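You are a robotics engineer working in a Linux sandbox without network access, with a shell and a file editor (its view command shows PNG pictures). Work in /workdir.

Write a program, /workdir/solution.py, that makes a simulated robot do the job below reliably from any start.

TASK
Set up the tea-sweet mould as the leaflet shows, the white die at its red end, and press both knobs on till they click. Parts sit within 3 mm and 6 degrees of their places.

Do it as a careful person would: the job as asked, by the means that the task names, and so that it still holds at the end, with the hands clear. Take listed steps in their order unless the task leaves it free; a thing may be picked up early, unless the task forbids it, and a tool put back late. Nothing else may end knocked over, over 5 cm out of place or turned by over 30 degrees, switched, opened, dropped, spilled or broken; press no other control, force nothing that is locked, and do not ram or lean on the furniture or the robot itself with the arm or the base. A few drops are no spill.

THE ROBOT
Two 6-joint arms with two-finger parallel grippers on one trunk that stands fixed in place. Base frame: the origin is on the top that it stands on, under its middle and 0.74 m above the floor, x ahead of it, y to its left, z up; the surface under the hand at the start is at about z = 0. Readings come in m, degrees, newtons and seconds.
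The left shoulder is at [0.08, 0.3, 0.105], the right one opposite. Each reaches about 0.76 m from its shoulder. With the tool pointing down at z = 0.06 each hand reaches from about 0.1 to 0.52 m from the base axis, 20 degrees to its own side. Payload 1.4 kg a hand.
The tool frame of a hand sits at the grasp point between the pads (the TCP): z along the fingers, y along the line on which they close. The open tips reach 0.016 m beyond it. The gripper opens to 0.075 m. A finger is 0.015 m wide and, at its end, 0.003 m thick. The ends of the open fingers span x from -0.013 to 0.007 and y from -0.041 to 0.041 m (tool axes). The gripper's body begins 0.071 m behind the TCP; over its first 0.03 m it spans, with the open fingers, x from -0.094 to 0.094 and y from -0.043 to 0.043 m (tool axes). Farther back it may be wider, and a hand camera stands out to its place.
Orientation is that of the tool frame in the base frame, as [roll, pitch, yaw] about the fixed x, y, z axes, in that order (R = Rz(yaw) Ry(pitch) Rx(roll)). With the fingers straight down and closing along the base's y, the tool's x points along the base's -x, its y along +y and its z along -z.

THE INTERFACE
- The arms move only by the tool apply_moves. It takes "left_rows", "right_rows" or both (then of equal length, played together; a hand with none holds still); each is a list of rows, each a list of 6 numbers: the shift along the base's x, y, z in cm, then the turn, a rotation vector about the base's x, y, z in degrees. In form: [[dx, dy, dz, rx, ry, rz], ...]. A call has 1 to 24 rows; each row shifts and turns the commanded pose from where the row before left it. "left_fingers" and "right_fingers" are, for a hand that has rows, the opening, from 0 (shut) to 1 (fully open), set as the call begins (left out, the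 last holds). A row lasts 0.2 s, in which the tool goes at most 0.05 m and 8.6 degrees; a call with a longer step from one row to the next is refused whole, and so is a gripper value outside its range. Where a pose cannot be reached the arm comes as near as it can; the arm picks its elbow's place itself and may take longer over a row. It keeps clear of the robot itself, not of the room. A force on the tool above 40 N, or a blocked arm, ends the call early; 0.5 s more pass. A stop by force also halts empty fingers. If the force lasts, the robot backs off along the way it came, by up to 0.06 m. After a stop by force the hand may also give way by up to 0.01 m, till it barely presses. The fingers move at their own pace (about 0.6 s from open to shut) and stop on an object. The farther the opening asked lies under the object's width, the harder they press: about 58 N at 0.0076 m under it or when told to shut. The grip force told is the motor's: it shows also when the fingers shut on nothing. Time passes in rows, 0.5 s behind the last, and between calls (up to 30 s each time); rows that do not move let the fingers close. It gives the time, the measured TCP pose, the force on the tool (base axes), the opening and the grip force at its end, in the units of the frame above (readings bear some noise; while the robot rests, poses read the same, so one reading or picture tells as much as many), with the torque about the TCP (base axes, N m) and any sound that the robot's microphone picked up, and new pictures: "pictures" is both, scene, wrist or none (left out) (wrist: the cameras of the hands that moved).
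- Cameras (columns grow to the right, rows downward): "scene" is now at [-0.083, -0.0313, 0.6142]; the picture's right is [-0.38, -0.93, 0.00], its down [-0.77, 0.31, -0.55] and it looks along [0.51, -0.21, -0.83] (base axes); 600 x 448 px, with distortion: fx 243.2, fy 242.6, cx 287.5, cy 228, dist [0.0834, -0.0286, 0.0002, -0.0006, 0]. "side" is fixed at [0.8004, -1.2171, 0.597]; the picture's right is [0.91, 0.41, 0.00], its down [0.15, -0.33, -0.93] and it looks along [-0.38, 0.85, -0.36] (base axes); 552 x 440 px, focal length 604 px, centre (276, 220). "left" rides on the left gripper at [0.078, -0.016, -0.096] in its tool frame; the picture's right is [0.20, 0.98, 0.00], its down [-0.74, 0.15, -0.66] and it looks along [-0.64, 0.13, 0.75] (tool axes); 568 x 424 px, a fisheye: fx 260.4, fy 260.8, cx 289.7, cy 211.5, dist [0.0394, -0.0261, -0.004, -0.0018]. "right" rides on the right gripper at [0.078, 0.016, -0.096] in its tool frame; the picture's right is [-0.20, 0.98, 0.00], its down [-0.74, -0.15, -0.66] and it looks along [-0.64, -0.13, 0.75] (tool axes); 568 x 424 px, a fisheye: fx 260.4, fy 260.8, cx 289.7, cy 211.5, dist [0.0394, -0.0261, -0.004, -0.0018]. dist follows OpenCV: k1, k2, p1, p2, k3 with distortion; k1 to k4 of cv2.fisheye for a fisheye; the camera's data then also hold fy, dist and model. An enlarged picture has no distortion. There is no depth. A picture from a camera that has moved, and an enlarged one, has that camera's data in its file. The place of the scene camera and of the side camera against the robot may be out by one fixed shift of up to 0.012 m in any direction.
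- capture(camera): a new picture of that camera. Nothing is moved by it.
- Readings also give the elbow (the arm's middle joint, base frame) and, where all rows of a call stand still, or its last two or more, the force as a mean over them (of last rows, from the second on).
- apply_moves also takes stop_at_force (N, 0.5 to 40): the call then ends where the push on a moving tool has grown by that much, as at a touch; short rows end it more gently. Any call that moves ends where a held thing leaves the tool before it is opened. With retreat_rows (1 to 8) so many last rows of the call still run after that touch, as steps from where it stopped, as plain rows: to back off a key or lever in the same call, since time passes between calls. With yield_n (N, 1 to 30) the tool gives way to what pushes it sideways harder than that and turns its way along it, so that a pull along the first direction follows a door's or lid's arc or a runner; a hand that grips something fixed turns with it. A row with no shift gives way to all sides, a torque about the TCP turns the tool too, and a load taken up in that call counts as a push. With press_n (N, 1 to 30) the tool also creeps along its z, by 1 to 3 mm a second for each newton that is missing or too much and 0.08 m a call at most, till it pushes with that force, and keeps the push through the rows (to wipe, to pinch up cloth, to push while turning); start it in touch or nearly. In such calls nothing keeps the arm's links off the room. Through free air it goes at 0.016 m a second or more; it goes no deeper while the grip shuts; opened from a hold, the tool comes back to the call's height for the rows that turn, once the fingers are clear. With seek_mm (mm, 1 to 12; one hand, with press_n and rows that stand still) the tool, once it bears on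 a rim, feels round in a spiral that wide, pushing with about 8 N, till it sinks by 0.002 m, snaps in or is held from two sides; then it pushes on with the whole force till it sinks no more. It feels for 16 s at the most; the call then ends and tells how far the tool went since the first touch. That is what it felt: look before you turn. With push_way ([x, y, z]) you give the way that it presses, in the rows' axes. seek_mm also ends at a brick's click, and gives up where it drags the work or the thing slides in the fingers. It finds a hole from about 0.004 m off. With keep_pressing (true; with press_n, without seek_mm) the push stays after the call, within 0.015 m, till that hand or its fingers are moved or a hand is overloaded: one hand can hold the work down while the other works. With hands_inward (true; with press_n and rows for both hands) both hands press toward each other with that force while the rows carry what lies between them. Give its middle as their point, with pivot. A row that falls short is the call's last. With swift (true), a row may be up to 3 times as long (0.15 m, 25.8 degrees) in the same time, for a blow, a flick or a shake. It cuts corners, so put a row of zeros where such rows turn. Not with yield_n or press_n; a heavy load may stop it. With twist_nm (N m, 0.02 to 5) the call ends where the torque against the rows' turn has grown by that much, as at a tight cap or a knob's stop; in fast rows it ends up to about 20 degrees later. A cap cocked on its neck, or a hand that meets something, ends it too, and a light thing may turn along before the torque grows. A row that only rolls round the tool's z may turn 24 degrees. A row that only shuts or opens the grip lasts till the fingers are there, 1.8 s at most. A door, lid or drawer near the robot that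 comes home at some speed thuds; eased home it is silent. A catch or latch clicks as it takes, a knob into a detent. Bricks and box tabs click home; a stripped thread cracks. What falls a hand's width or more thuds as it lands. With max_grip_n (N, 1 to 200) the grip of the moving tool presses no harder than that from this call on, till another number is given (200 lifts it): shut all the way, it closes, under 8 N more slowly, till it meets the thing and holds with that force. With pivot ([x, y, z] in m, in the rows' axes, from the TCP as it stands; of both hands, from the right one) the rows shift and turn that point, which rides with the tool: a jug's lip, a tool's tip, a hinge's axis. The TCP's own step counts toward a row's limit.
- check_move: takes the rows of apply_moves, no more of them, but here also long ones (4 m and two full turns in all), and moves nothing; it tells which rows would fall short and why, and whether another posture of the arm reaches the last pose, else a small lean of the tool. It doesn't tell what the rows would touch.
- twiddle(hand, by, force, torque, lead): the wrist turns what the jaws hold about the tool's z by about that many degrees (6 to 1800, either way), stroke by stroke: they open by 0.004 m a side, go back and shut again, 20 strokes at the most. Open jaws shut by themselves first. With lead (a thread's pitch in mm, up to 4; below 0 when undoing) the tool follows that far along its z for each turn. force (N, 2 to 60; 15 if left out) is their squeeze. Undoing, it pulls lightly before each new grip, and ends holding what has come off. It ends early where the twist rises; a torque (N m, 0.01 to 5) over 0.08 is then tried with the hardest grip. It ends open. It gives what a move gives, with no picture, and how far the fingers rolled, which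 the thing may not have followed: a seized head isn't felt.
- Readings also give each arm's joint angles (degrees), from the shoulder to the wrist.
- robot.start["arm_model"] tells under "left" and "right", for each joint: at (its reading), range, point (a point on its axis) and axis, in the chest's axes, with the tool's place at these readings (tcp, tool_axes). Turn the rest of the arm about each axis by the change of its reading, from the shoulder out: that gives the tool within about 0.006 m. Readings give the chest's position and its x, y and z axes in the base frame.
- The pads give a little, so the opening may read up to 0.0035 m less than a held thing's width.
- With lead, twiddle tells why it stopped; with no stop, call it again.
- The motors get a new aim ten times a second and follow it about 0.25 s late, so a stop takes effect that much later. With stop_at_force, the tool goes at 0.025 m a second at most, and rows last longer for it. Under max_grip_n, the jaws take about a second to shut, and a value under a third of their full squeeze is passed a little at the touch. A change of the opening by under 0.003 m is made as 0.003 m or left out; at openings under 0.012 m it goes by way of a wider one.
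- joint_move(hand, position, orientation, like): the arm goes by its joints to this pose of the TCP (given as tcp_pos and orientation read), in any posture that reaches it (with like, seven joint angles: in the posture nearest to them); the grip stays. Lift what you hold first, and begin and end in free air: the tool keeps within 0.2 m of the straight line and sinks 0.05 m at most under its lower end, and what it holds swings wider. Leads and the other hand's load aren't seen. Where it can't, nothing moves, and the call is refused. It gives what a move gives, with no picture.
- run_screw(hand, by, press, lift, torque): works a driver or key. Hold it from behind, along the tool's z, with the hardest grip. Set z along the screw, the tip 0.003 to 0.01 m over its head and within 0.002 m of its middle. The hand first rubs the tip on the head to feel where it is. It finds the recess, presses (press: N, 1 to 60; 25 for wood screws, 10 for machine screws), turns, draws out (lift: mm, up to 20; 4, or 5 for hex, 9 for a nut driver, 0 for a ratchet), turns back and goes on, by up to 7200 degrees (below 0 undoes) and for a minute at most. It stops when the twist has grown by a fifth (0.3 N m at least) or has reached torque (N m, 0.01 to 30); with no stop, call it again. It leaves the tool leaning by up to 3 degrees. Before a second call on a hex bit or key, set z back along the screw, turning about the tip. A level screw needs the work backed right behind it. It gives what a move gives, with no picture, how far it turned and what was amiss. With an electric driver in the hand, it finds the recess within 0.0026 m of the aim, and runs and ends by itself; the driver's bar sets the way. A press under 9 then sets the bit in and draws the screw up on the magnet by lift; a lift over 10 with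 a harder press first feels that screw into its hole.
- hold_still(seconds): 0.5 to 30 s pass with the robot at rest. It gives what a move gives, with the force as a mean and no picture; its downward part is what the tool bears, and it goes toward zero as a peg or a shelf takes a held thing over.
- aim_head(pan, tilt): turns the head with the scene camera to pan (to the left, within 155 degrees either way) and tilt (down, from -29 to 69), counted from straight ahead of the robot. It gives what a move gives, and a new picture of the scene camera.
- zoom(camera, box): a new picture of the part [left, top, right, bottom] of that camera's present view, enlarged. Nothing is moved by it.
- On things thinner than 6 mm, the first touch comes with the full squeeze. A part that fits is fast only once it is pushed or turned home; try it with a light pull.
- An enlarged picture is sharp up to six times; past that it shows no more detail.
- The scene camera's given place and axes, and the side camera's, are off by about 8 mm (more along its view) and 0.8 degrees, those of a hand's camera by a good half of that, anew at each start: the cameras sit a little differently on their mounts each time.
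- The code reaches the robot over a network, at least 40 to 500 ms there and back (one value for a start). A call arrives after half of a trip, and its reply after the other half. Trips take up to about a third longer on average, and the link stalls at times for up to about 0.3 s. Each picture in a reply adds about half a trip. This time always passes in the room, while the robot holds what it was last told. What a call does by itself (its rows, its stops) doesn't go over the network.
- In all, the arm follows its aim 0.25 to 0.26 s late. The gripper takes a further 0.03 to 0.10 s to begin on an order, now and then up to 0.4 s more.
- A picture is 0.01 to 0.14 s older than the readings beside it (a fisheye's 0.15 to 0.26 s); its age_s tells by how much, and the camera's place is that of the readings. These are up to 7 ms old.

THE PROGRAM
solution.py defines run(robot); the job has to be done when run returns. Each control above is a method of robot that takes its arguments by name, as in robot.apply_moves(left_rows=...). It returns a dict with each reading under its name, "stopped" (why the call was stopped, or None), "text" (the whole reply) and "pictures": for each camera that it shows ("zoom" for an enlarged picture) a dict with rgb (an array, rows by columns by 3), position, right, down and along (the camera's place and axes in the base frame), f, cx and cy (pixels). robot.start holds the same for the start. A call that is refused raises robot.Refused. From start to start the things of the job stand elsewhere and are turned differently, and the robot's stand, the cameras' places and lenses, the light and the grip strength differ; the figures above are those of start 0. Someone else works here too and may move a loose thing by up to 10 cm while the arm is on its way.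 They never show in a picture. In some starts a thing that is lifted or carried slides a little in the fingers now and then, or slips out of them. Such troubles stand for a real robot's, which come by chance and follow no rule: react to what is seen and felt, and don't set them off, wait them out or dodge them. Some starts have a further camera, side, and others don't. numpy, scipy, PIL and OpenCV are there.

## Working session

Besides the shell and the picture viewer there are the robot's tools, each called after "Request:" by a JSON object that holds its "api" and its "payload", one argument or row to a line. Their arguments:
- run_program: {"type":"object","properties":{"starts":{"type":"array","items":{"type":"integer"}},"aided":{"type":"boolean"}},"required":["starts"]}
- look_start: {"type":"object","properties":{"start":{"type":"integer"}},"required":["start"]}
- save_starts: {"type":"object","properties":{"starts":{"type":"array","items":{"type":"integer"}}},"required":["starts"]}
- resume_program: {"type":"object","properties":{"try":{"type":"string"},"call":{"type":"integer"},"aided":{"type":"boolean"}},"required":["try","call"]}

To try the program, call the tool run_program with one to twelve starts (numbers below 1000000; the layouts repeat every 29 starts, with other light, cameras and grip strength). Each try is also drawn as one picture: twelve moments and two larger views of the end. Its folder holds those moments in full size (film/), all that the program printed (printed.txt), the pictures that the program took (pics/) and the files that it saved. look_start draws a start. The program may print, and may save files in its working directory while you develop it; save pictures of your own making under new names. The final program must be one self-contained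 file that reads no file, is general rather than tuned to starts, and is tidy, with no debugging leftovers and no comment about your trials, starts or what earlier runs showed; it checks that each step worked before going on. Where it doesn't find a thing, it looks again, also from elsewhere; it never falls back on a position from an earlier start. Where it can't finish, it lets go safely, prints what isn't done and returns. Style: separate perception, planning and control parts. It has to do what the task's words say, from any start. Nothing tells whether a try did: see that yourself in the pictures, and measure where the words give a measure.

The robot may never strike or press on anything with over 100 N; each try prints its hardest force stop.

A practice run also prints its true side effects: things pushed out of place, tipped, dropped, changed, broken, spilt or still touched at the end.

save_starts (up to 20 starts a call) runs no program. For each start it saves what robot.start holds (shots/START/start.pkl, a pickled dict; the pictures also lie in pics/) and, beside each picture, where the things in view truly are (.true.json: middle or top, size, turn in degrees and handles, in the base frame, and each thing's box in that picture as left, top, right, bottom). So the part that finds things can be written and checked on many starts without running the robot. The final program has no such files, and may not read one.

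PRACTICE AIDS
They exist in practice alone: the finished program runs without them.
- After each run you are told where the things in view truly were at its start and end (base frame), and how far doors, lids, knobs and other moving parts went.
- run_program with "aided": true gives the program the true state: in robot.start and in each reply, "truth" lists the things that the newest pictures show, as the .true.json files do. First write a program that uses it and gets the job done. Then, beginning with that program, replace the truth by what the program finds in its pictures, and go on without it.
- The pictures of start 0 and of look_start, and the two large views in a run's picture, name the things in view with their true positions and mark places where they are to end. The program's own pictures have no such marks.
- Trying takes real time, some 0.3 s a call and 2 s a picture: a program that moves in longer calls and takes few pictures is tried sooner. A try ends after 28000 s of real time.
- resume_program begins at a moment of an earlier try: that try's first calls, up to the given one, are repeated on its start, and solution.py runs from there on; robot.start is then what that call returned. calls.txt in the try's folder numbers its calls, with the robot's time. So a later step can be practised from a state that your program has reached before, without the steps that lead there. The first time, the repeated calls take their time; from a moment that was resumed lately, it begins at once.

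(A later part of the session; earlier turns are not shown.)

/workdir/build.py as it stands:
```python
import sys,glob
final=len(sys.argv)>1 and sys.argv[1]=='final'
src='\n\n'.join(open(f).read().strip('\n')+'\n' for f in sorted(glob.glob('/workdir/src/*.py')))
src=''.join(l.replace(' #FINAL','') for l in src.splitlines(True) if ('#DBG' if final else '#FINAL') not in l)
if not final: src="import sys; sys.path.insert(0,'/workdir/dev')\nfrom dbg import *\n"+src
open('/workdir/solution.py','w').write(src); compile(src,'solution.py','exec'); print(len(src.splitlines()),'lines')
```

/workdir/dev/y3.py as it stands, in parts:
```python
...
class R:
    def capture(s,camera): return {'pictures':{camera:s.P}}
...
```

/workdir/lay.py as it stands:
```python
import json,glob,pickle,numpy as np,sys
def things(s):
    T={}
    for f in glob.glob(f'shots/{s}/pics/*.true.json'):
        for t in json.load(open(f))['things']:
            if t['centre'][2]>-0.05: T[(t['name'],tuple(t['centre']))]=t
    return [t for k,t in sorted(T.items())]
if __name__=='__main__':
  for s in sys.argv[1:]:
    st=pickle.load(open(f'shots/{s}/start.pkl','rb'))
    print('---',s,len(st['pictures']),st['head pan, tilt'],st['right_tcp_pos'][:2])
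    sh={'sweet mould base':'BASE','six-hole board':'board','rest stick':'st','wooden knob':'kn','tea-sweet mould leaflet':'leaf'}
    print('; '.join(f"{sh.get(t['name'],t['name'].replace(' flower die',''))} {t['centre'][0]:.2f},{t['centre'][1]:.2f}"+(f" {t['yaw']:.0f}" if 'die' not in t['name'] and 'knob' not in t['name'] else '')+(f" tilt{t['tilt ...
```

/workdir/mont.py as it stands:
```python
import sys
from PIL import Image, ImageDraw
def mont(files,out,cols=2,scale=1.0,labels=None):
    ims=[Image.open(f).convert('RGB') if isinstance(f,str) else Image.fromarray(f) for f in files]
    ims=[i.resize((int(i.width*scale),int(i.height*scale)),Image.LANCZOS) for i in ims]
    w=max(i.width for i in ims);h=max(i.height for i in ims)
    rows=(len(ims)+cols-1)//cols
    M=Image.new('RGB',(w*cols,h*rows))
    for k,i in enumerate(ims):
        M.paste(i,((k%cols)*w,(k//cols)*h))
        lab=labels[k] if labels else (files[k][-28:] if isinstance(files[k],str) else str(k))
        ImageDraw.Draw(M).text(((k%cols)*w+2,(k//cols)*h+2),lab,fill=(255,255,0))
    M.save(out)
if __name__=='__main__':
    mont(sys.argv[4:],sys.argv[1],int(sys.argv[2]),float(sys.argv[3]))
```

```bash
cd /workdir && cat src/c_shapes.py
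```

```text
class Box:
    def __init__(self, size, centre=(0, 0, 0)):
        self.half, self.centre = np.array(size) * MM / 2, np.array(centre) * MM
        self.vertices = self.centre + self.half * list(itertools.product((-1, 1), repeat=3))

    def distance(self, points):
        d = abs(points - self.centre) - self.half
        return np.linalg.norm(np.maximum(d, 0), axis=-1) + np.minimum(d.max(-1), 0)


class Cylinder:
    """An upright turned body, from (radius, height) pairs. Distances are to the plain cylinder around it."""

    def __init__(self, *profile):
        radii, heights = np.array(profile).T * MM
        self.half, self.centre = np.array((radii.max(), np.ptp(heights) / 2)), UP * (heights.max() + heights.min()) / 2
        self.vertices = np.vstack([circle((0, 0, z), radius, 48)[0] for radius, z in profile])

    def distance(self, points):
        p = points - self.centre
        d = np.stack([np.hypot(p[..., 0], p[..., 1]), abs(p[..., 2])], -1) - self.half
        return np.linalg.norm(np.maximum(d, 0), axis=-1) + np.minimum(d.max(-1), 0)


class Hull:
    def __init__(self, vertices):
        self.vertices = np.array(vertices) * MM
        self.planes = ConvexHull(self.vertices).equations

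    def distance(self, points):
        return (points @ self.planes[:, :3].T + self.planes[:, 3]).max(-1)


def line(a, b, count):
    """Points and tangents of a straight edge that is given in mm."""
    a, b = np.array(a) * MM, np.array(b) * MM
    return a + (np.arange(count)[:, None] + 0.5) / count * (b - a), np.tile(unit(b - a), (count, 1))


def circle(centre, radius, count):
    """Points and tangents of a level rim that is given in mm."""
    a = (np.arange(count) + 0.5) / count * 2 * np.pi
    return (centre + radius * np.c_[np.cos(a), np.sin(a), 0 * a]) * MM, np.c_[-np.sin(a), np.cos(a), 0 * a]


def joined(edges):
    return tuple(map(np.vstack, zip(*edges)))


def outline(vertices, eye, count):
    """Points and tangents along the silhouette of a convex body, clockwise as the eye sees it."""
    rays = vertices - eye
    along = unit(unit(rays).mean(0))
    right = unit(np.cross(along, X if abs(along[0]) < 0.9 else Y))
    flat = rays @ np.c_[right, np.cross(along, right)] / np.maximum(rays @ along, 1e-3)[:, None]
    ring = cv2.convexHull((flat * 1000).astype(np.float32), returnPoints=False).ravel()
    corners = vertices[np.r_[ring, ring[0]]]
    run = np.r_[0, np.cumsum(np.linalg.norm(np.diff(unit(corners - eye), axis=0), axis=1))]
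    at = (np.arange(count) + 0.5) / count * run[-1]
    points = np.stack([np.interp(at, run, column) for column in corners.T], -1)
    return points, unit(np.diff(corners, axis=0)[np.searchsorted(run, at) - 1])


def skin(vertices, spacing):
    """Points that cover the surface of a convex body."""
    points = []
    for corners in vertices[ConvexHull(vertices).simplices]:
        n = int(np.ptp(corners, axis=0).max() / spacing * 2) + 1
        points.append(np.array([(i, j, n - i - j) for i in range(n + 1) for j in range(n + 1 - i)]) @ corners / n)
    points = np.vstack([vertices] + points)
    return points[np.unique(np.round(points / spacing), axis=0, return_index=True)[1]]


# =====================================================================================================
# The parts, as the leaflet shows them, and the hand (sizes in mm)
# =====================================================================================================

DIE_ORDER = ("white", "yellow", "green", "pink", "blue", "black")
SOCKETS = (-105, -63, -21, 21, 63, 105)
GROOVES = (-135, 135)
PEGS = (-160, 160)
MOULD_TOP, SOCKET_DEPTH, GROOVE_DEPTH, PEG_TOP = 28, 11, 6, 76
TRAY_FLOOR = 7 * MM
ON_SIDE, ON_HEAD = rot(X * np.pi / 2), rot(X * np.pi)


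class Kind:
    """A convex part with its origin in its middle. It may rest in any of the attitudes `rests`."""

    solid_colour = True

    def __init__(self, name, colour, solid, rests=(np.eye(3),)):
        self.name, self.colour, self.solid, self.rests = name, colour, solid, rests
        self.round = isinstance(solid, Cylinder)
        self.width = np.ptp(solid.vertices[:, 1])
        self.skin = skin(solid.vertices, max(7 * MM, self.width / 6))
        self.turns = [flat_pose(0, 0, 0, yaw) for yaw in np.radians(np.arange(0, 360, 15 if self.round else 180))]

    def depth(self, R):
        """How far the part reaches below its origin in this attitude."""
        return -(self.solid.vertices @ R[2, :3]).min()

    def at_rest(self, T):
        """The pose made square with the table."""
        if lying(T):
            return flat_pose(*T[:3, 3], np.arctan2(T[0, 2], -T[1, 2])) @ pose(ON_SIDE)
        if self.round:
            return pose(None if upright(T) else ON_HEAD, T[:3, 3])
        return flat_pose(*T[:3, 3], yaw_of(T))

    def attitudes(self, T):
        """Poses at the place of T in all the ways that the part may have come to rest."""
        place = flat_pose(*T[:3, 3], yaw_of(T))
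        return [place @ turn @ pose(rest) for rest in self.rests for turn in (self.turns[::2] if lying(rest) else self.turns[:1])]

    def edges(self, eye):
        return outline(self.solid.vertices, eye, 90)

    def probes(self, eye):
        """Points that show the part's colour, and points just beside it that do not."""
        points, tangents = outline(self.solid.vertices, eye, 28)
        outward = unit(np.cross(tangents, points - eye))
        return np.vstack([points - outward * 3 * MM, points[::2] * 0.4]), points + outward * 4 * MM


class Bar(Kind):
    """A glossy square bar. A face that is seen at a glancing angle only mirrors what lies around it."""

    def edges(self, eye):
        half, corners = self.solid.half, self.solid.vertices
        seen = (abs(eye) - half) / np.linalg.norm(eye) > 0.2
        return outline(corners[((corners * eye > 0) & seen).any(1) | ~seen.any()], eye, 90)


class Die(Kind):
    """A flower die. Its flower is on its upper face, which has a sharp rim."""

    FACE = 18.85

    def __init__(self, colour):
        solid = Cylinder((13, -self.FACE), (14, 1.4 - self.FACE), (14, self.FACE - 2.8), (12, self.FACE))
        super().__init__(colour + " die", colour, solid, (np.eye(3), ON_SIDE))

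    def edges(self, eye):
        points, tangents = circle((0, 0, self.FACE), 12, 44)
        near = (points[:, :2] @ unit(eye[:2]) > 2 * MM) & (eye[2] > (self.FACE + 8) * MM)
        return joined([super().edges(eye), (points[near], tangents[near])])


class Plank(Kind):
    """A long piece of wood that is known by its top face and the holes in it."""

    solid_colour = False

    def __init__(self, name, colour, solid, holes):
        super().__init__(name, colour, solid)
        self.holes = holes
        self.x, self.y = solid.half[:2] / MM
        self.bottom, self.top = solid.vertices[[0, -1], 2] / MM

    def long_edges(self, y):
        return [line((-self.x, y, self.top), (self.x, y, self.top), 56)]

    def edge_list(self, eye):
        x, y = self.x, self.y
        edges = [circle((at, 0, self.top), radius, int(12 + radius)) for at, radius in self.holes]
        for s in (-1, 1):
            edges += self.long_edges(s * y) + [line((s * x, -y, self.top), (s * x, y, self.top), 14)]
            if s * eye[1] > (y + 25) * MM:
                edges.append(line((-x, s * y, self.bottom), (x, s * y, self.bottom), 36))
            if s * eye[0] > (x + 25) * MM:
                edges.append(line((s * x, -y, self.bottom), (s * x, y, self.bottom), 10))
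        return edges

    def edges(self, eye):
        return joined(self.edge_list(eye))

    def probes(self, eye):
        x, y = self.x - 18, self.y - 6
        inside = [line((-x, s * y, self.top), (x, s * y, self.top), 16)[0] for s in (-1, 1)]
        points, tangents = outline(self.solid.vertices, eye, 48)
        return np.vstack(inside), points + unit(np.cross(tangents, points - eye)) * 7 * MM


class Mould(Plank):
    """The base. Its origin is on the table, and its red end is at -x."""

    def __init__(self):
        super().__init__("mould", "mould wood", Box((380.3, 79.8, 25.2), (0, 0, MOULD_TOP - 12.6)),
                         [(at, 14.36) for at in SOCKETS])

    def long_edges(self, y):
        spans = ((-self.x, -144, 8), (-126, 126, 40), (144, self.x, 8))
        return [line((a, y, self.top), (b, y, self.top), count) for a, b, count in spans]

    def edge_list(self, eye):
        across = [at + side for at in GROOVES for side in (-8.8, 8.8)] + [15.7 - self.x]
        return super().edge_list(eye) + [line((x, -self.y, self.top), (x, self.y, self.top), 14) for x in across]


class Leaflet(Kind):
    """The leaflet on its stand. Its origin is the middle of its lower edge, and it leans towards +y."""

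    FACE = np.array([(-210, 0, 1), (210, 0, 1), (210, 149, 264), (-210, 149, 264)])

    def __init__(self):
        super().__init__("leaflet", "white", Hull([*self.FACE, (-210, 193, 0), (210, 193, 0)]))

    def edges(self, eye):
        return outline(self.FACE * MM, eye, 120)

    def probes(self, eye):
        middle = self.FACE.mean(0) * MM
        rim = self.edges(eye)[0][::2] - middle
        return middle + np.vstack([rim * 0.92, rim[::3] * 0.5]), middle + rim * 1.08


class Mast(Kind):
    """The foot of the mast that bears the robot's head. It is known by the dark square block on it."""

    solid_colour = False
    POLE = Hull(np.vstack([circle((0, 0, 110), 32, 12)[0], circle((0, 0, 80), 32, 12)[0], circle((-160, 0, 550), 20, 12)[0]]) / MM)

    def __init__(self):
        super().__init__("mast", None, Cylinder((50, 0), (50, 80)))

    def edges(self, eye):
        return joined([line((34, -27, 80), (34, 27, 80), 20)] + [line((-27, y, 80), (27, y, 80), 20) for y in (-34, 34)])


MAST = Mast()
MOULD = Mould()
LEAFLET = Leaflet()
PEG = Kind("peg", "brass", Cylinder((6, MOULD_TOP), (6, PEG_TOP - 3), (4, PEG_TOP)))
BOARD = Plank("board", "light wood", Box((356, 54, 20)), [(at, 15.2) for at in SOCKETS] + [(at, 6.5) for at in PEGS])
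STICK = Bar("stick", "rosewood", Box((120, 16, 22)), (np.eye(3), ON_SIDE))
KNOB = Kind("knob", "rosewood", Cylinder((13, -13), (13, 8.5), (10.85, 11.3), (9.15, 13)), (np.eye(3), ON_SIDE))
DIES = [Die(colour) for colour in DIE_ORDER]


class Group:
    """Pieces, each a kind and its pose, as one shape. They hide each other, and `screens` hide them too."""

    solid_colour = False
    SIGHT = np.array([1.5, 3, 5, 8, 12, 17, 23, 30, 38, 47, 58, 70, 85]) * MM

    def __init__(self, pieces, screens=()):
        self.pieces, self.screens = pieces, screens
        self.known = []

    def edges(self, eye):
        for near, edges in self.known:
            if np.linalg.norm(near - eye) < 4 * MM:
                return edges
        self.known.append((eye, joined(self.free_edges(piece, eye) for piece in self.pieces)))
        return self.known[-1][1]

    def free_edges(self, piece, eye):
        kind, T = piece
        points, tangents = kind.edges(apply(inv(T), eye))
        points, tangents = apply(T, points), tangents @ T[:3, :3].T
        for other in (*self.pieces, *self.screens):
            if other is not piece:
                sight = points[:, None] + unit(eye - points)[:, None] * self.SIGHT[:, None]
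                free = (other[0].solid.distance(apply(inv(other[1]), sight)) > 0.4 * MM + 0.03 * self.SIGHT).all(1)
                points, tangents = points[free], tangents[free]
        return points, tangents


MAX_OPENING = 75 * MM


class Hand:
    """The gripper at a given opening, in the tool frame."""

    solid_colour = False
    PAD = 10 * MM       # how far beyond the tool's origin a part is gripped
    TIP = np.array([(7, 0, 16), (-5.5, 0, 16), (7, 2.6, 16), (-5.5, 2.6, 16),
                    (7, 0, -12), (7, 7, -12), (-29, 0, -12), (-29, 7, -12)]) * MM
    ROOT = np.array([(7, 0, -12), (7, 7, -12), (-29, 0, -12), (-29, 7, -12), (-54, 1, -39), (-54, 19, -39),
                     (7, 2, -52), (7, 25, -52), (-54, 2, -52), (-54, 25, -52)]) * MM
    SLIDE = Box((102, 28, 19), (-43, 14, -61.5)).vertices
    PALM = Box((102, 96, 26), (-43, 0, -76)).vertices
    MOTOR = Cylinder((32, -188), (32, -88)).vertices - X * 44.5 * MM
    CAMERA = Box((30, 56, 30), (91, 0, -108)).vertices
    BRACKET = Box((90, 40, 24), (35, 0, -116)).vertices
    RIDGES = (((6.1, 2.2, 14), (6.1, 6.3, -9)), ((6.3, 7.5, -14), (6.4, 15.8, -34)),
              ((-5.5, -0.6, 14), (-27.2, 0.1, -10)), ((-30.5, 0.4, -14), (-46.9, 1.6, -32)))
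    FINGER_SKIN = np.vstack([skin(TIP, 4 * MM), skin(ROOT, 7 * MM), skin(SLIDE, 16 * MM)])
    BODY_SKIN = np.vstack([skin(body, 16 * MM) for body in (PALM, MOTOR, CAMERA, BRACKET)])

    def __init__(self, opening):
        self.opening = opening

    def on_side(self, points, side):
        return (points + Y * self.opening / 2) * (1, side, 1)

    def bodies(self, sides=(-1, 1)):
        """The convex pieces that the hand's camera sees, with the fingers on these sides."""
        return ([self.on_side(piece, side) for piece in (self.TIP, self.ROOT) for side in sides]
                + [self.on_side(self.SLIDE, side) for side in (-1, 1)] + [self.PALM])

    def skin(self):
        return np.vstack([self.on_side(self.FINGER_SKIN, side) for side in (-1, 1)] + [self.BODY_SKIN])

    def edges(self, eye):
        points, tangents = joined(line(a, b, 11) for a, b in self.RIDGES)
        return np.vstack([self.on_side(points, side) for side in (-1, 1)]), np.vstack([tangents * (1, -1, 1), tangents])


@dataclass
class Step:
    kind: Kind
    seat: np.ndarray    # the part's final pose in the mould's frame
    entry: float        # how far above its seat it first meets its hole or peg
    title: str


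def leaflet_steps():
    def step(kind, along, bottom, entry, title, yaw=0.0):
        return Step(kind, flat_pose(along * MM, 0, bottom * MM + kind.depth(np.eye(3)), yaw), entry * MM, title)

    ends = ("red", "plain")
    board = MOULD_TOP - GROOVE_DEPTH + 22
    return ([step(STICK, at, MOULD_TOP - GROOVE_DEPTH, GROOVE_DEPTH, f"rest stick at the {end} end", np.pi / 2)
             for at, end in zip(GROOVES, ends)]
            + [step(die, at, MOULD_TOP - SOCKET_DEPTH, SOCKET_DEPTH, die.name) for die, at in zip(DIES, SOCKETS)]
            + [step(BOARD, 0, board, PEG_TOP - board, "six-hole board")]
            + [step(KNOB, at, board + 20, PEG_TOP - board - 20, f"knob at the {end} end") for at, end in zip(PEGS, ends)])


@dataclass(eq=False)
class Part:
    kind: Kind
    T: np.ndarray = None        # where it was last seen; None while it is in a hand or lost
    seat: np.ndarray = None     # its pose in the mould's frame, once it is there

    def bodies(self):
        return [] if self.T is None else [apply(self.T, self.kind.solid.vertices)]


@dataclass
class Load:
    part: Part
    hold: np.ndarray            # the tool's pose in the part's frame


class Mishap(Exception):
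    """Something did not go as planned."""


class World:
    """What is known of the table."""

    def __init__(self, steps):
        self.mould = self.leaflet = None
        self.mast = np.eye(4)
        self.parts = [Part(step.kind) for step in steps]

    def move_mould(self, T):
        self.mould = levelled(T)
        for part in self.parts:
            if part.seat is not None:
                part.T = self.mould @ part.seat

    def assembly(self):
        """The mould with all that sits in it, in the mould's frame."""
        return Group([(MOULD, np.eye(4))] + [(PEG, flat_pose(at * MM, 0)) for at in PEGS]
                     + [(part.kind, part.seat) for part in self.parts if part.seat is not None])

    def floors(self):
        """The heights of the table, the mould and, once it is on, the board."""
        return [0.0, MOULD_TOP * MM] + [part.T[2, 3] + BOARD.top * MM for part in self.seated(BOARD)]

    def floor_at(self, points):
        x, y = abs(apply(inv(self.mould), points).T[:2] / MM)
        level = sum((x < plank.x) & (y < plank.y) for plank in (MOULD, BOARD)[:len(self.floors()) - 1])
        return np.array(self.floors())[level]

    def seated(self, kind):
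        return [part for part in self.parts if part.seat is not None and part.kind is kind]

    def loose(self, kind=None):
        return [part for part in self.parts if part.seat is None and kind in (None, part.kind)]
```

```bash
cd /workdir && ls runs | tail -15; cat dev/calls.py dev/u5.py dev/st.py dev/sumr.py; grep -n "MISHAP" runs/021_*/dbg.txt | cut -c1-200
```

```text
020_start203
020_start208
020_start213
021_start233
021_start234
021_start235
021_start242
021_start249
021_start250
021_start252
021_start254
021_start255
021_start257
021_start259
021_start260
exec(open('/workdir/dev/env.py').read())
run,a,b=sys.argv[1],int(sys.argv[2]),int(sys.argv[3]); L=read_log(run)
for i in range(a,min(b+1,len(L))):
    n,k,r=L[i]
    if n in('capture','zoom'): print(i,n); continue
    h='left' if 'left_rows' in k or k.get('hand')=='left' else 'right'
    rows=np.array(k.get(h+'_rows',[[0]*6]))
    print(i,n,h,len(rows),'sum',rows.sum(0).round(2),{x:y for x,y in k.items() if 'rows' not in x and x not in('like','orientation')},'->',r.get('t'),np.array(r.get(h+'_tcp_pos',[0]))*1000,r.get(h+'_contact_force'),r.get(h+'_gripper_width'),r.get('stopped'),r.get('heard'),r.get('refused'))
exec(open('/workdir/dev/env.py').read())
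from lay import things
class Fake:
    def __init__(s,st): s.start=st
def truth_job(s):
    st=pickle.load(open(f'shots/{s}/start.pkl','rb')); j=Job(Fake(st)); w=j.world
    for t in things(s):
        n=t['name']; T=flat_pose(*t['centre'],t['yaw']*DEG)
        if 'base' in n: w.mould=levelled(T)
        elif 'leaflet' in n: w.leaflet=levelled(T)@flat_pose(0,-.0965)
        elif 'tray' not in n:
            k=STICK if 'stick' in n else KNOB if 'knob' in n else BOARD if 'board' in n else DIES[DIE_ORDER.index(n.split()[0])]
            free=[p for p in w.loose(k) if p.T is None]
            if free: free[0].T=T@flat_pose(0,0,0,np.pi/2*(k is STICK))
    if w.leaflet is None: w.leaflet=w.mould@flat_pose(0,.22)
    return j
if __name__=='__main__':
  spots=np.array([(x,y,0) for x in np.arange(.1,.22,.01) for y in np.arange(-.2,.1,.01)]+[(x,y,0) for x in np.arange(.2,.4,.01) for y in np.arange(-.62,-.55,.01)])
  for s in sys.argv[1:]:
    j=truth_job(s); t0=time.time(); out=[len(j.planner.viewpoints(a)) for a in j.arms]
    for step in j.steps:
        ps=[p for p in j.world.loose(step.kind) if p.T is not None]
        if not ps: out.append('?'); continue
        p=min(ps,key=lambda p:gap(p.T,j.world.mould@step.seat)); txt=''
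        for _ in range(3):
            pl=j.planner.transfer(p,step,spots)
            if pl is None: txt+=f'NONE{p.T[:2,3]}'; break
            txt+=f"{pl.arm.hand[0]}{np.degrees(np.arcsin(pl.grip.carried[0,2])):.0f}{f"X" if abs(pl.grip.hold[1,1])<.999 else ""}({pl.cost:.0f})"
            if pl.spot is None: break
            p.T=pl.spot; txt+='>'
        out.append(txt); p.seat=step.seat; j.world.move_mould(j.world.mould)
    print(s,*out,f'{time.time()-t0:.0f}s')
"""job_at(run, n): the Job as it was at the last checkpoint up to call n."""
exec(open('/workdir/dev/env.py').read())
import os
from lay import things
class Fake:
    def __init__(s,st): s.start=st
def job_at(run,n=10**6):
    L=read_log(run); j=Job(Fake(L[0][2])); n=max(k for k in (int(f[:-4]) for f in os.listdir(f'runs/{run}/state')) if k<=n)
    st=pickle.load(open(f'runs/{run}/state/{n}.pkl','rb')); w=j.world; w.mould,w.leaflet=st['mould'],st['leaflet']; j.eyes.__dict__.update(st['eyes'])
    for p,(T,seat) in zip(w.parts,st['parts']): p.T,p.seat=T,seat
    last=[r for _,_,r in L[:n+1] if 'right_tcp_pos' in r][-1]
    for a,d in zip(j.arms,st['arms']): a.model.__dict__.update(d['model']); a.__dict__.update(d['rest']); a.take(last)
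    return j,j.steps[len(j.steps)-st['left']:],L
"""sumr.py NNN: one line per try of a batch."""
import sys,glob,re,os
for d in sorted(glob.glob(f'/workdir/runs/{sys.argv[1]}_start*'),key=lambda d:int(d.split('start')[1])):
    s=int(d.split('start')[1]); P=[l.strip() for l in open(d+'/printed.txt')] if os.path.exists(d+'/printed.txt') else []
    t=open(d+'/dbg.txt').read() if os.path.exists(d+'/dbg.txt') else ''
    print(s,'L%d'%(s%29),(re.findall(r'\[(\d+ \d+s)\]',t) or [''])[-1],'followed',t.count('followed:'),'2nd',t.count('second descent'),'|',' / '.join(p.replace('Trouble: ','')[:110] for p in P))
runs/021_start235/dbg.txt:246:[374 818s] MISHAP: Mishap('the fingers met something on their way to the knob')
runs/021_start235/dbg.txt:259:[391 839s] MISHAP: Mishap('the knob is not where it was')
runs/021_start235/dbg.txt:268:[404 855s] MISHAP: Mishap('the knob is not where it was')
runs/021_start235/dbg.txt:277:[418 871s] MISHAP: Mishap('the knob is not where it was')
runs/021_start235/dbg.txt:367:[550 1205s] MISHAP: Mishap('no knob is to be found')
runs/021_start249/dbg.txt:165:[263 645s] MISHAP: Mishap('no hand can take the board')
runs/021_start249/dbg.txt:172:[278 670s] MISHAP: Mishap('no hand can take the board')
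runs/021_start249/dbg.txt:179:[293 695s] MISHAP: Mishap('no hand can take the board')
runs/021_start249/dbg.txt:186:[308 720s] MISHAP: Mishap('no hand can take the board')
runs/021_start249/dbg.txt:193:[323 744s] MISHAP: Mishap('no hand can take the board')
runs/021_start249/dbg.txt:200:[338 769s] MISHAP: Mishap('no hand can take the board')
runs/021_start249/dbg.txt:207:[353 794s] MISHAP: Mishap('no hand can take the board')
runs/021_start249/dbg.txt:214:[368 819s] MISHAP: Mishap('no hand can take the board')
runs/021_start255/dbg.txt:237:[356 816s] MISHAP: Mishap('the right arm was stopped: the pose is out of reach')
runs/021_start255/dbg.txt:239:[359 823s] MISHAP: Mishap('the right arm was stopped: the pose is out of reach')
runs/021_start255/dbg.txt:241:[362 830s] MISHAP: Mishap('the right arm was stopped: the pose is out of reach')
runs/021_start255/dbg.txt:243:[365 841s] MISHAP: Mishap('the right arm was stopped: stopped in row 23 (right hand): the force on the tool passed its limit at 48 N (the readings are from after the stop
runs/021_start255/dbg.txt:252:[372 861s] MISHAP: Mishap('something holds the right hand back')
runs/021_start255/dbg.txt:261:[379 881s] MISHAP: Mishap('something holds the right hand back')
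runs/021_start255/dbg.txt:270:[386 901s] MISHAP: Mishap('something holds the right hand back')
runs/021_start255/dbg.txt:279:[393 921s] MISHAP: Mishap('something holds the right hand back')
runs/021_start255/dbg.txt:288:[400 941s] MISHAP: Mishap('something holds the right hand back')
runs/021_start255/dbg.txt:297:[407 960s] MISHAP: Mishap('something holds the right hand back')
runs/021_start255/dbg.txt:306:[414 980s] MISHAP: Mishap('something holds the right hand back')
runs/021_start255/dbg.txt:313:[420 997s] MISHAP: Mishap('the right arm was stopped: stopped in row 18 (right hand): the force on the tool passed its limit at 40 N (the readings are from after the stop
runs/021_start255/dbg.txt:322:[427 1016s] MISHAP: Mishap('something holds the right hand back')
runs/021_start255/dbg.txt:331:[434 1036s] MISHAP: Mishap('something holds the right hand back')
runs/021_start255/dbg.txt:340:[441 1056s] MISHAP: Mishap('something holds the right hand back')
runs/021_start255/dbg.txt:349:[448 1075s] MISHAP: Mishap('something holds the right hand back')
runs/021_start259/dbg.txt:104:[157 307s] MISHAP: Mishap('no hand can take the green die')
runs/021_start259/dbg.txt:112:[172 323s] MISHAP: Mishap('no hand can take the green die')
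runs/021_start259/dbg.txt:120:[187 339s] MISHAP: Mishap('no hand can take the green die')
runs/021_start259/dbg.txt:128:[202 355s] MISHAP: Mishap('no hand can take the green die')
runs/021_start259/dbg.txt:136:[217 371s] MISHAP: Mishap('no hand can take the green die')
runs/021_start259/dbg.txt:144:[232 387s] MISHAP: Mishap('no hand can take the green die')
runs/021_start259/dbg.txt:152:[247 403s] MISHAP: Mishap('no hand can take the green die')
runs/021_start259/dbg.txt:160:[262 418s] MISHAP: Mishap('no hand can take the green die')
```

```bash
cd /workdir && sed -n 225,280p runs/021_start235/dbg.txt | cut -c1-260; python dev/calls.py 021_start235 362 392 | cut -c1-220
```

```text
[348 753s] inspect knob: (134, 141) [ 0.01  0.01  0.01 -0.06  0.03  0.  ] (570, 626) [ 0.76 -0.35 -0.35  0.03  0.09 -0.18]
[348 753s] aim: 1.21 [ 0.44 -1.09 15.78 -0.01  0.18  0.18]
[349 758s] lowered: 3.0 [ 1.25 -0.24  3.01  0.13 -0.2   0.2 ] [0.1, 1.3, 0.1]
[350 761s] lowered: -3.0 [ 1.22 -0.36  0.73  0.06 -0.3  -0.01] [1.4, 2.0, 3.0]
[351 764s] reply: None ['heard: snap'] ['heard', 'truth']
[351 764s] press: 18 [0.8, 1.3, 18.2] snap [ 0.78  0.02  1.27  0.12  0.49 -0.09]
[355 772s] checkpoint: 1
[355 772s] plan knob: right 3.05 [-11.53  54.1   50.57  49.94  92.73  -1.25] tilt 30.0 0.0 [-5.    0.    9.86] False None
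[360 780s] end knob: 0.33 True 1
[360 780s] look knob: 0.87 [ 625.52 -409.99   20.71] [5.55 1.9  0.72] 1.0
[360 780s] plan knob: right 2.67 [-11.21  56.02  46.81  51.77  92.89  -0.97] tilt 30.0 0.0 [-5.    0.    9.86] False None
[363 789s] settle: [2.71 2.05 1.43] [ 0.22  1.35 -2.91  1.53  0.02  0.36] [ 0.11 -0.42  0.41 -0.19 -0.1   0.09]
[364 794s] settle: [1.22 1.61 0.24] [ 0.16  0.65 -1.32  0.73 -0.04  0.03] [ 0.02 -0.96  1.5  -0.81 -0.1  -0.05]
[366 794s] end knob: 0.35 True 1
[366 794s] look knob: 0.92 [ 618.1  -406.81   20.38] [-7.42  3.17 -0.33] 1.0
[366 794s] plan knob: right 2.4 [-11.02  53.11  52.3   49.22  92.98  -0.81] tilt 30.0 0.0 [-5.    0.    9.86] False None
[368 801s] settle: [1.97 0.83 0.5 ] [ 0.1   0.88 -1.76  0.93 -0.03  0.07] [-0.05 -1.22  1.5  -1.1  -0.09 -0.06]
[369 806s] settle: [3.09 0.47 1.68] [ 0.11  0.37 -0.89 -0.04  0.07  0.08] [-0.09 -1.5   1.5  -1.47 -0.08 -0.09]
[371 806s] end knob: 0.34 True 1
[371 806s] look knob: 0.9 [ 616.18 -405.69   19.82] [-1.92  1.12 -0.56] 1.0
[374 818s] second descent: 0.0 5.3
[374 818s] MISHAP: Mishap('the fingers met something on their way to the knob')
[379 825s] mould again: 666 695 [ 0.85 -0.57 -0.4  -0.1  -0.08 -0.13]
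[379 825s] leaflet: [0.73]
[379 825s] mast: 55 60 0.73 [12.64  3.25 -0.  ]
[385 825s] finds knob: [(0.91, 612.0, -405.0, 20.0, 1), (0.28, 250.0, -33.0, 13.0, 0), (0.27, 217.0, -54.0, 13.0, 1)]
[385 825s] survey:
[385 825s] plan knob: right 3.35 [-13.72  54.08  50.25  53.31  76.92 -29.66] tilt 30.0 0.0 [-5.    0.    9.86] False None
[388 834s] track knob: 0.5 [(0.68, 10)]
[389 834s] end knob: 0.32 True 0
[389 834s] look knob: 0.54 [ 601.04 -404.19   12.87] [-11.32   0.57  -7.04] 0.0
[389 834s] plan knob: right 1.03 [-16.81  39.11  84.74  21.55  68.56 -29.41] tilt -46.0 0.0 [ 7.19  0.   11.5 ] 1 [ 0.31 -0.28  0.01]
[391 839s] track knob: 0.01 []
[391 839s] lost knob:
[391 839s] MISHAP: Mishap('the knob is not where it was')
[396 847s] mould again: 663 695 [ 0.84 -0.57 -0.4  -0.1  -0.08 -0.13]
[396 847s] leaflet: [0.73]
[396 847s] mast: 55 60 0.73 [12.63  3.24 -0.  ]
[402 847s] finds knob: [(0.8, 613.0, -405.0, 20.0, 1), (0.29, 246.0, -24.0, 13.0, 1), (0.29, 216.0, -54.0, 13.0, 1)]
[402 847s] survey:
[402 847s] plan knob: right 3.37 [-13.71  54.22  49.99  53.43  76.92 -29.65] tilt 30.0 0.0 [-5.    0.    9.86] False None
[404 855s] track knob: 0.25 [(0.48, 26)]
[404 855s] lost knob:
[404 855s] MISHAP: Mishap('the knob is not where it was')
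[409 862s] mould again: 662 695 [ 0.85 -0.58 -0.4  -0.1  -0.08 -0.13]
[409 862s] leaflet: [0.73]
[409 862s] mast: 56 60 0.75 [12.61  3.26 -0.  ]
[415 862s] finds knob: [(0.67, 613.0, -405.0, 20.0, 1), (0.3, 217.0, -55.0, 13.0, 1), (0.27, 240.0, -29.0, 13.0, 1)]
[415 862s] survey:
[415 862s] plan knob: right 3.37 [-13.71  54.22  49.98  53.43  76.92 -29.65] tilt 30.0 0.0 [-5.    0.    9.86] False None
[418 871s] track knob: 0.44 [(0.26, 19)]
[418 871s] lost knob:
[418 871s] MISHAP: Mishap('the knob is not where it was')
[423 879s] mould again: 655 695 [ 0.85 -0.58 -0.4  -0.1  -0.08 -0.12]
[423 879s] leaflet: [0.72]
[423 879s] mast: 55 60 0.73 [12.62  3.25  0.  ]
362 apply_moves right 24 sum [ 0.63 -0.1  -3.21 -0.    0.    0.  ] {} -> 788.6 [ 604.7 -415.2   51.1] [-2.8, -0.2, -0.7] 0.0477 None None None
363 apply_moves right 1 sum [0. 0. 0. 0. 0. 0.] {} -> 789.4 [ 604.8 -415.2   51.1] [-1.9, 0.6, 0.1] 0.0477 None None None
364 apply_moves right 18 sum [-0.1  -0.08 -0.02 -0.06 -0.04  0.04] {} -> 793.6 [ 603.3 -415.6   49.9] [7.1, -1.6, 1.5] 0.0477 None None None
365 capture
366 zoom
367 apply_moves right 7 sum [-0.65  0.23  0.27 -0.13 -0.52 -0.06] {} -> 796.6 [ 596.6 -413.4   44.2] [8.7, -1.8, 0.4] 0.0477 None None None
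368 apply_moves right 19 sum [-0.    0.   -0.06  0.    0.    0.  ] {} -> 801.0 [ 596.6 -413.2   49.7] [3.2, 0.1, -0.2] 0.0477 None None None
369 apply_moves right 18 sum [ 0.16 -0.08  0.3  -0.15 -0.63 -0.02] {} -> 805.5 [ 597.8 -413.6   50.7] [-11.4, 1.2, -4.1] 0.0477 None None None
370 capture
371 zoom
372 apply_moves right 17 sum [-0.23  0.1  -2.27  0.01  0.02 -0.  ] {} -> 810.0 [ 597.4 -412.9   34.5] [-2.0, -0.2, -0.8] 0.0477 None None None
373 apply_moves right 18 sum [-0.    0.01 -0.65 -0.   -0.    0.  ] {} -> 814.2 [ 596.2 -413.    28.1] [-4.8, 1.8, -0.7] 0.0477 None None None
374 apply_moves right 14 sum [-0.   0.  -0.3 -0.  -0.   0. ] {} -> 817.6 [ 596.7 -413.7   25. ] [0.2, -0.3, 0.1] 0.0477 None None None
375 apply_moves right 2 sum [ 0.42 -0.11  0.81 -0.43 -1.21  0.22] {} -> 818.6 [ 598.9 -413.1   27.8] [6.4, -1.7, -0.2] 0.0477 None None None
376 apply_moves right 24 sum [-45.95 -12.22  11.83  20.29  23.12 -55.39] {} -> 824.1 [ 143.7 -540.3  149.7] [2.1, -6.6, 2.9] 0.0477 None None None
377 apply_moves right 3 sum [-0.11  0.07  0.    0.1   0.03 -0.18] {} -> 825.3 [ 142.8 -539.7  149. ] [2.0, -3.3, 1.5] 0.0477 None None None
378 capture
379 zoom
380 zoom
381 zoom
382 zoom
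383 zoom
384 zoom
385 zoom
386 apply_moves right 24 sum [ 45.14  12.31  -6.31 -11.98 -28.87  83.29] {} -> 833.5 [ 589.9 -416.2   82.4] [6.4, -2.6, 1.0] 0.0477 None None None
387 apply_moves right 1 sum [0. 0. 0. 0. 0. 0.] {} -> 834.3 [ 590.  -416.2   82.4] [7.5, -2.4, 1.3] 0.0477 None None None
388 capture
389 zoom
390 apply_moves right 10 sum [ -1.31  -0.09  -1.36   3.91 -13.45   0.74] {} -> 839.3 [ 576.6 -412.9   76.1] [-10.4, 3.7, -2.1] 0.0477 None None None
391 capture
392 apply_moves right 2 sum [ 0.07  0.1   0.46 -0.79 -0.67 -0.31] {} -> 840.6 [ 575.7 -412.1   75.2] [-8.7, 2.9, -2.8] 0.0477 None None None
```

```bash
cd /workdir && sed -n 215,245p runs/021_start255/dbg.txt | cut -c1-400; cat dev/q7.py dev/q9.py
```

```text
[328 746s] plan knob: right 2.78 [-20.57  56.18  44.39  56.23  87.49  -6.73] tilt 20.0 0.0 [-3.42  0.    9.93] False None
[333 755s] end knob: 0.54 True 1
[333 755s] look knob: 0.93 [ 572.34 -485.49   13.41] [ 7.5  -3.32  0.49] 1.0
[333 755s] plan knob: right 3.1 [-20.96  45.24  66.59  34.93  86.45  -6.71] tilt 30.0 0.0 [-5.    0.    9.86] False None
[335 764s] settle: [ 1.28 -0.25 -1.48] [ 0.05  0.39 -0.34 -0.06  0.16  0.19] [ 0.17  0.02 -0.06 -0.12 -0.08  0.05]
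[337 764s] end knob: 0.77 True 1
[337 764s] look knob: 0.91 [ 566.47 -482.67   12.75] [-5.87  2.81 -0.67] 1.0
[337 764s] plan knob: right 2.19 [-20.89  43.58  69.65  33.54  86.48  -6.65] tilt 30.0 0.0 [-5.    0.    9.86] False None
[338 770s] settle: [-0.02  0.7  -2.3 ] [ 0.01  0.42 -0.33  0.32 -0.17  0.04] [ 0.15 -0.14  0.08 -0.1  -0.14 -0.03]
[339 775s] settle: [-0.32  0.39  0.36] [ 0.06  0.07 -0.26  0.36  0.07 -0.16] [ 0.14 -0.31  0.21 -0.23 -0.07 -0.04]
[341 775s] end knob: 0.74 True 1
[341 775s] look knob: 0.91 [ 566.46 -483.09   12.56] [-0.01 -0.42 -0.19] 1.0
[344 787s] second descent: 0.0 0.61
[345 788s] grip: 24.4 49.9 [0.29 0.2  0.61]
[348 794s] inspect knob: (136, 142) [-0.13 -0.48  0.06  0.11  0.27 -0.04] (537, 586) [ 0.47  0.03  0.5  -0.25 -0.05  0.16]
[349 800s] settle: [-0.33 -0.66  0.37] [-0.39 -0.37  0.2  -0.14 -0.26 -0.1 ] [ 0.08 -0.24  0.22 -0.26 -0.07  0.01]
[351 800s] inspect knob: (137, 143) [ 0.04 -0.01  0.07  0.02 -0.19 -0.02] (501, 564) [ 0.04  0.33 -0.29  0.04 -0.03 -0.08]
[351 800s] aim: 0.73 [-0.48 -0.6  16.87 -0.03 -0.54 -0.1 ]
[352 805s] lowered: 3.0 [ 0.12 -0.8   2.57  0.09  0.07 -0.08] [0.5, 0.4, -0.5]
[353 808s] lowered: -3.0 [ 0.83 -0.83  1.43 -0.29 -0.64 -0.06] [-0.8, 1.2, 3.2]
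[354 812s] press: 18 [1.8, -1.2, 15.1] None [ 5.32  0.46  1.52 -0.05  1.3   0.26]
[356 816s] reply: None ["right hand out of reach, approached as far as the arm can: row 8 (row 8: the arm would meet the robot's body; short by 0.007 m and 2.0 degrees)", 'heard: snap'] ['right hand out of reach, approached as far as the arm can', 'heard', 'truth']
[356 816s] MISHAP: Mishap('the right arm was stopped: the pose is out of reach')
[359 823s] reply: None ["right hand out of reach, approached as far as the arm can: row 2 (row 2: the arm would meet the robot's body; short by 0.009 m and 2.0 degrees)"] ['right hand out of reach, approached as far as the arm can', 'truth']
[359 823s] MISHAP: Mishap('the right arm was stopped: the pose is out of reach')
[362 830s] reply: None ["right hand out of reach, approached as far as the arm can: row 2 (row 2: the arm would meet the robot's body; short by 0.006 m and 1.0 degrees)"] ['right hand out of reach, approached as far as the arm can', 'truth']
[362 830s] MISHAP: Mishap('the right arm was stopped: the pose is out of reach')
[365 841s] reply: stopped in row 23 (right hand): the force on the tool passed its limit at 48 N (the readings are from after the stop); the commanded pose is now the measured one ['stops so far: 1, the hardest at 48 N', 'stopped in row 23 (right hand): the force on the tool passed its limit at 48 N (the readings are from after the stop); the commanded pose is now the measured one'] ['stops so far
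[365 841s] MISHAP: Mishap('the right arm was stopped: stopped in row 23 (right hand): the force on the tool passed its limit at 48 N (the readings are from after the stop); the commanded pose is now the measured one')
[366 842s] reply: None ['stops so far: 1, the hardest at 48 N'] ['stops so far', 'truth']
[367 846s] reply: None ['stops so far: 1, the hardest at 48 N'] ['stops so far', 'truth']
exec(open('/workdir/dev/st.py').read())
for run in sys.argv[1:]:
    L=read_log(run); job=Job(Fake(L[0][2])); last=None; out=[]; allv=[]
    for i,(n,k,r) in enumerate(L):
        if 'right_tcp_pos' in r: last=r
        if n in('capture','zoom') and k['camera']!='scene':
            arm=[a for a in job.arms if a.hand==k['camera']][0]; P=list(r['pictures'].values())[0]
            C=camera_pose(P)
            if n=='capture':
                d=gap(C@inv(arm.model.given_mount),arm.model.read_pose(last))*1000; prev=C; allv.append(d)
                if d>1: out.append(f"{i}:c{d:.1f}")
            else:
                d=gap(C@inv(arm.model.given_mount) if 0 else C,prev)*1000
                if d>1: out.append(f"{i}:z{d:.1f}")
    print(run,len(allv),np.percentile(allv,(50,90,100)),*out)
print(L[i-1][2].keys(),P.keys())
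exec(open('/workdir/dev/st.py').read())
run=sys.argv[1]; job,_,L=job_at(run); arm=job.arms[0]
for n in range(int(sys.argv[2]),int(sys.argv[3])):
    name,k,r=L[n]
    if name=='apply_moves': T=arm.model.read_pose(r)
    elif k.get('camera')=='right': T=camera_pose(list(r['pictures'].values())[0])@inv(arm.model.given_mount)
    else: continue
    print(n,name,len(k.get('right_rows',[])),r.get('t'),T[:3,3]*1000,to_euler(T),np.degrees(arm.model.kinematics.inverse(T)),r.get('right_joint angles'),r.get('right_contact_force'),r.get('right_mean force'))
print(L[388][2]['text'])
```

```bash
cd /workdir && cp solution.py /tmp/sol_dev021.py && cat > solution.py <<'E'
import numpy as np, cv2
def run(robot):
    prev=None
    for i in range(8):
        r=robot.capture(camera='right'); P=r['pictures']['right']
        g=cv2.cvtColor(P['rgb'],cv2.COLOR_RGB2GRAY).astype(np.float32)[:230,150:430]
        if prev is None: prev=g
        print(i,r.get('t'),cv2.phaseCorrelate(prev,g)[0],np.round(np.array(P['position'])*1000,1),P.get('age_s'))
        if i%2==1:
            r=robot.hold_still(seconds=1.0); print(r['right_tcp_pos'],r['right_joint angles'],r['right_contact_force'])
E
grep -n "^38[5-9]\|^39" runs/021_start235/calls.txt | head
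```

```text
39:39 79.8 s apply_moves
385:385 826.9 s zoom
386:386 833.5 s apply_moves
387:387 834.3 s apply_moves
388:388 834.4 s capture
389:389 834.8 s zoom
390:390 839.3 s apply_moves
391:391 839.4 s capture
392:392 840.6 s apply_moves
393:393 846.0 s apply_moves
```

Request:
{"api": "resume_program", "payload": {
  "try": "021_start235",
  "call": 387
}}

```text
start 235: the program ran to its end; ended at 842 s after 12 calls; force stops 0; side effects: none; picture: runs/022_start235/film.png
truly, at the start (base frame, m): sweet mould base middle [0.358, -0.185, 0.038], turned -44.0 degrees; rest stick middle [0.628, -0.193, 0.011], turned -136.0 degrees; rest stick middle [0.618, -0.349, 0.018], turned 42.0 degrees; white flower die middle [0.221, 0.048, 0.027], turned -45.0 degrees; yellow flower die middle [0.132, 0.049, 0.027], turned -45.0 degrees; green flower die middle [0.372, 0.056, 0.02], turned -142.0 degrees; pink flower die middle [0.177, 0.004, 0.027], turned -45.0 degrees; blue flower die middle [0.339, 0.141, 0.02], turned 132.0 degrees; black flower die middle [0.175, 0.093, 0.027], turned -45.0 degrees; six-hole board middle [0.444, -0.12, 0.01], turned -50.0 degrees; wooden knob middle [0.358, -0.487, 0.013], turned -152.0 degrees; wooden knob middle [0.591, -0.416, 0.02], turned -48.0 degrees; fittings tray middle [0.611, -0.356, 0.006], turned -48.0 degrees; tea-sweet mould leaflet middle [0.597, 0.05, 0.133], turned -43.0 degrees; die tray middle [0.198, 0.071, 0.006], turned -45.0 degrees
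truly, at the end (base frame, m): sweet mould base middle [0.358, -0.185, 0.038], turned -44.0 degrees; rest stick middle [0.261, -0.091, 0.033], turned -44.0 degrees; rest stick middle [0.455, -0.28, 0.033], turned 136.0 degrees; white flower die middle [0.283, -0.112, 0.036], turned -103.0 degrees; yellow flower die middle [0.313, -0.142, 0.036], turned -118.0 degrees; green flower die middle [0.343, -0.17, 0.036], turned 159.0 degrees; pink flower die middle [0.374, -0.199, 0.036], turned -103.0 degrees; blue flower die middle [0.404, -0.229, 0.036], turned 88.0 degrees; black flower die middle [0.435, -0.258, 0.036], turned -149.0 degrees; six-hole board middle [0.358, -0.185, 0.054], turned -44.0 degrees; wooden knob middle [0.243, -0.074, 0.078], turned -74.0 degrees; wooden knob middle [0.591, -0.416, 0.02], turned -48.0 degrees; fittings tray middle [0.611, -0.356, 0.006], turned -48.0 degrees
0 None (0.0, 1.4210854715202004e-14) [ 478.7 -434.2  135.9] 0.163
1 None (0.05950968850677896, -0.009516884336605358) [ 478.7 -434.2  135.9] 0.163
[0.5891, -0.4159, 0.0798] [-14.0, 61.2, 0.0, 22.7, 74.5, 77.4, -29.3] [7.3, -2.9, 1.5]
2 None (0.0908945361487099, 0.14256659203283562) [ 478.1 -433.8  134.5] 0.18
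3 None (0.1114480472779178, 0.118911579110204) [ 478.1 -433.8  134.5] 0.16
[0.589, -0.4158, 0.0798] [-13.9, 61.1, 0.0, 22.8, 74.5, 77.4, -29.3] [7.4, -1.9, 2.1]
4 None (0.10204394417036156, 0.13290005260402893) [ 478.1 -433.7  134.5] 0.167
5 None (0.08130921928807311, 0.14510713698190614) [ 478.1 -433.7  134.5] 0.18
[0.589, -0.4156, 0.0797] [-13.9, 61.1, 0.0, 22.8, 74.5, 77.4, -29.3] [6.6, -1.6, 1.7]
6 None (0.0890001547321333, 0.13057214138832762) [ 478.1 -433.6  134.5] 0.178
7 None (0.10591744832049699, 0.10523123684868096) [ 478.  -433.6  134.5] 0.18
[0.589, -0.4155, 0.0797] [-13.9, 61.1, 0.0, 22.8, 74.5, 77.4, -29.3] [6.9, -1.6, 0.9]
```

```bash
cd /workdir && python build.py && ls runs/022_start235/pics runs/021_start235/dbg | tail -40 | tr '\n' ' ' && python mont.py v/a.png 2 1.0 runs/022_start235/pics/001_right.png runs/022_start235/pics/008_right.png 2>&1 | tail -1; ls runs/021_start235/dbg | grep -E "^(36|37|38|39|40)"
```

```text
2206 lines
516_around.jpg 520_around.jpg 522_around.jpg 524_around.jpg 526_around.jpg 528_around.jpg 530_around.jpg 534_around.jpg 537_around.jpg 539_around.jpg 542_around.jpg 545_around.jpg 548_around.jpg 550_around.jpg 554_mould_again.jpg 560_survey.jpg 563_look_knob.jpg 568_look_knob.jpg 573_look_knob.jpg 579_inspect_knob.jpg 584_inspect_knob.jpg 588_inspect_knob.jpg  runs/022_start235/pics: 437_right.json 437_right.png 438_right.json 438_right.png 440_right.json 440_right.png 441_right.json 441_right.png 443_right.json 443_right.png 444_right.json 444_right.png 446_right.json 446_right.png 447_right.json 447_right.png FileNotFoundError: [Errno 2] No such file or directory: 'runs/022_start235/pics/001_right.png'
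360_look_knob.jpg
366_look_knob.jpg
371_look_knob.jpg
379_mould_again.jpg
385_survey.jpg
389_look_knob.jpg
391_lost_knob.jpg
396_mould_again.jpg
402_survey.jpg
404_lost_knob.jpg
409_mould_again.jpg
```

```bash
cd /workdir && python mont.py v/a.png 2 1.0 runs/022_start235/pics/437_right.png runs/022_start235/pics/447_right.png && python mont.py v/b.png 1 0.95 runs/021_start235/dbg/360_look_knob.jpg runs/021_start235/dbg/389_look_knob.jpg
```

```text
(no output)
```

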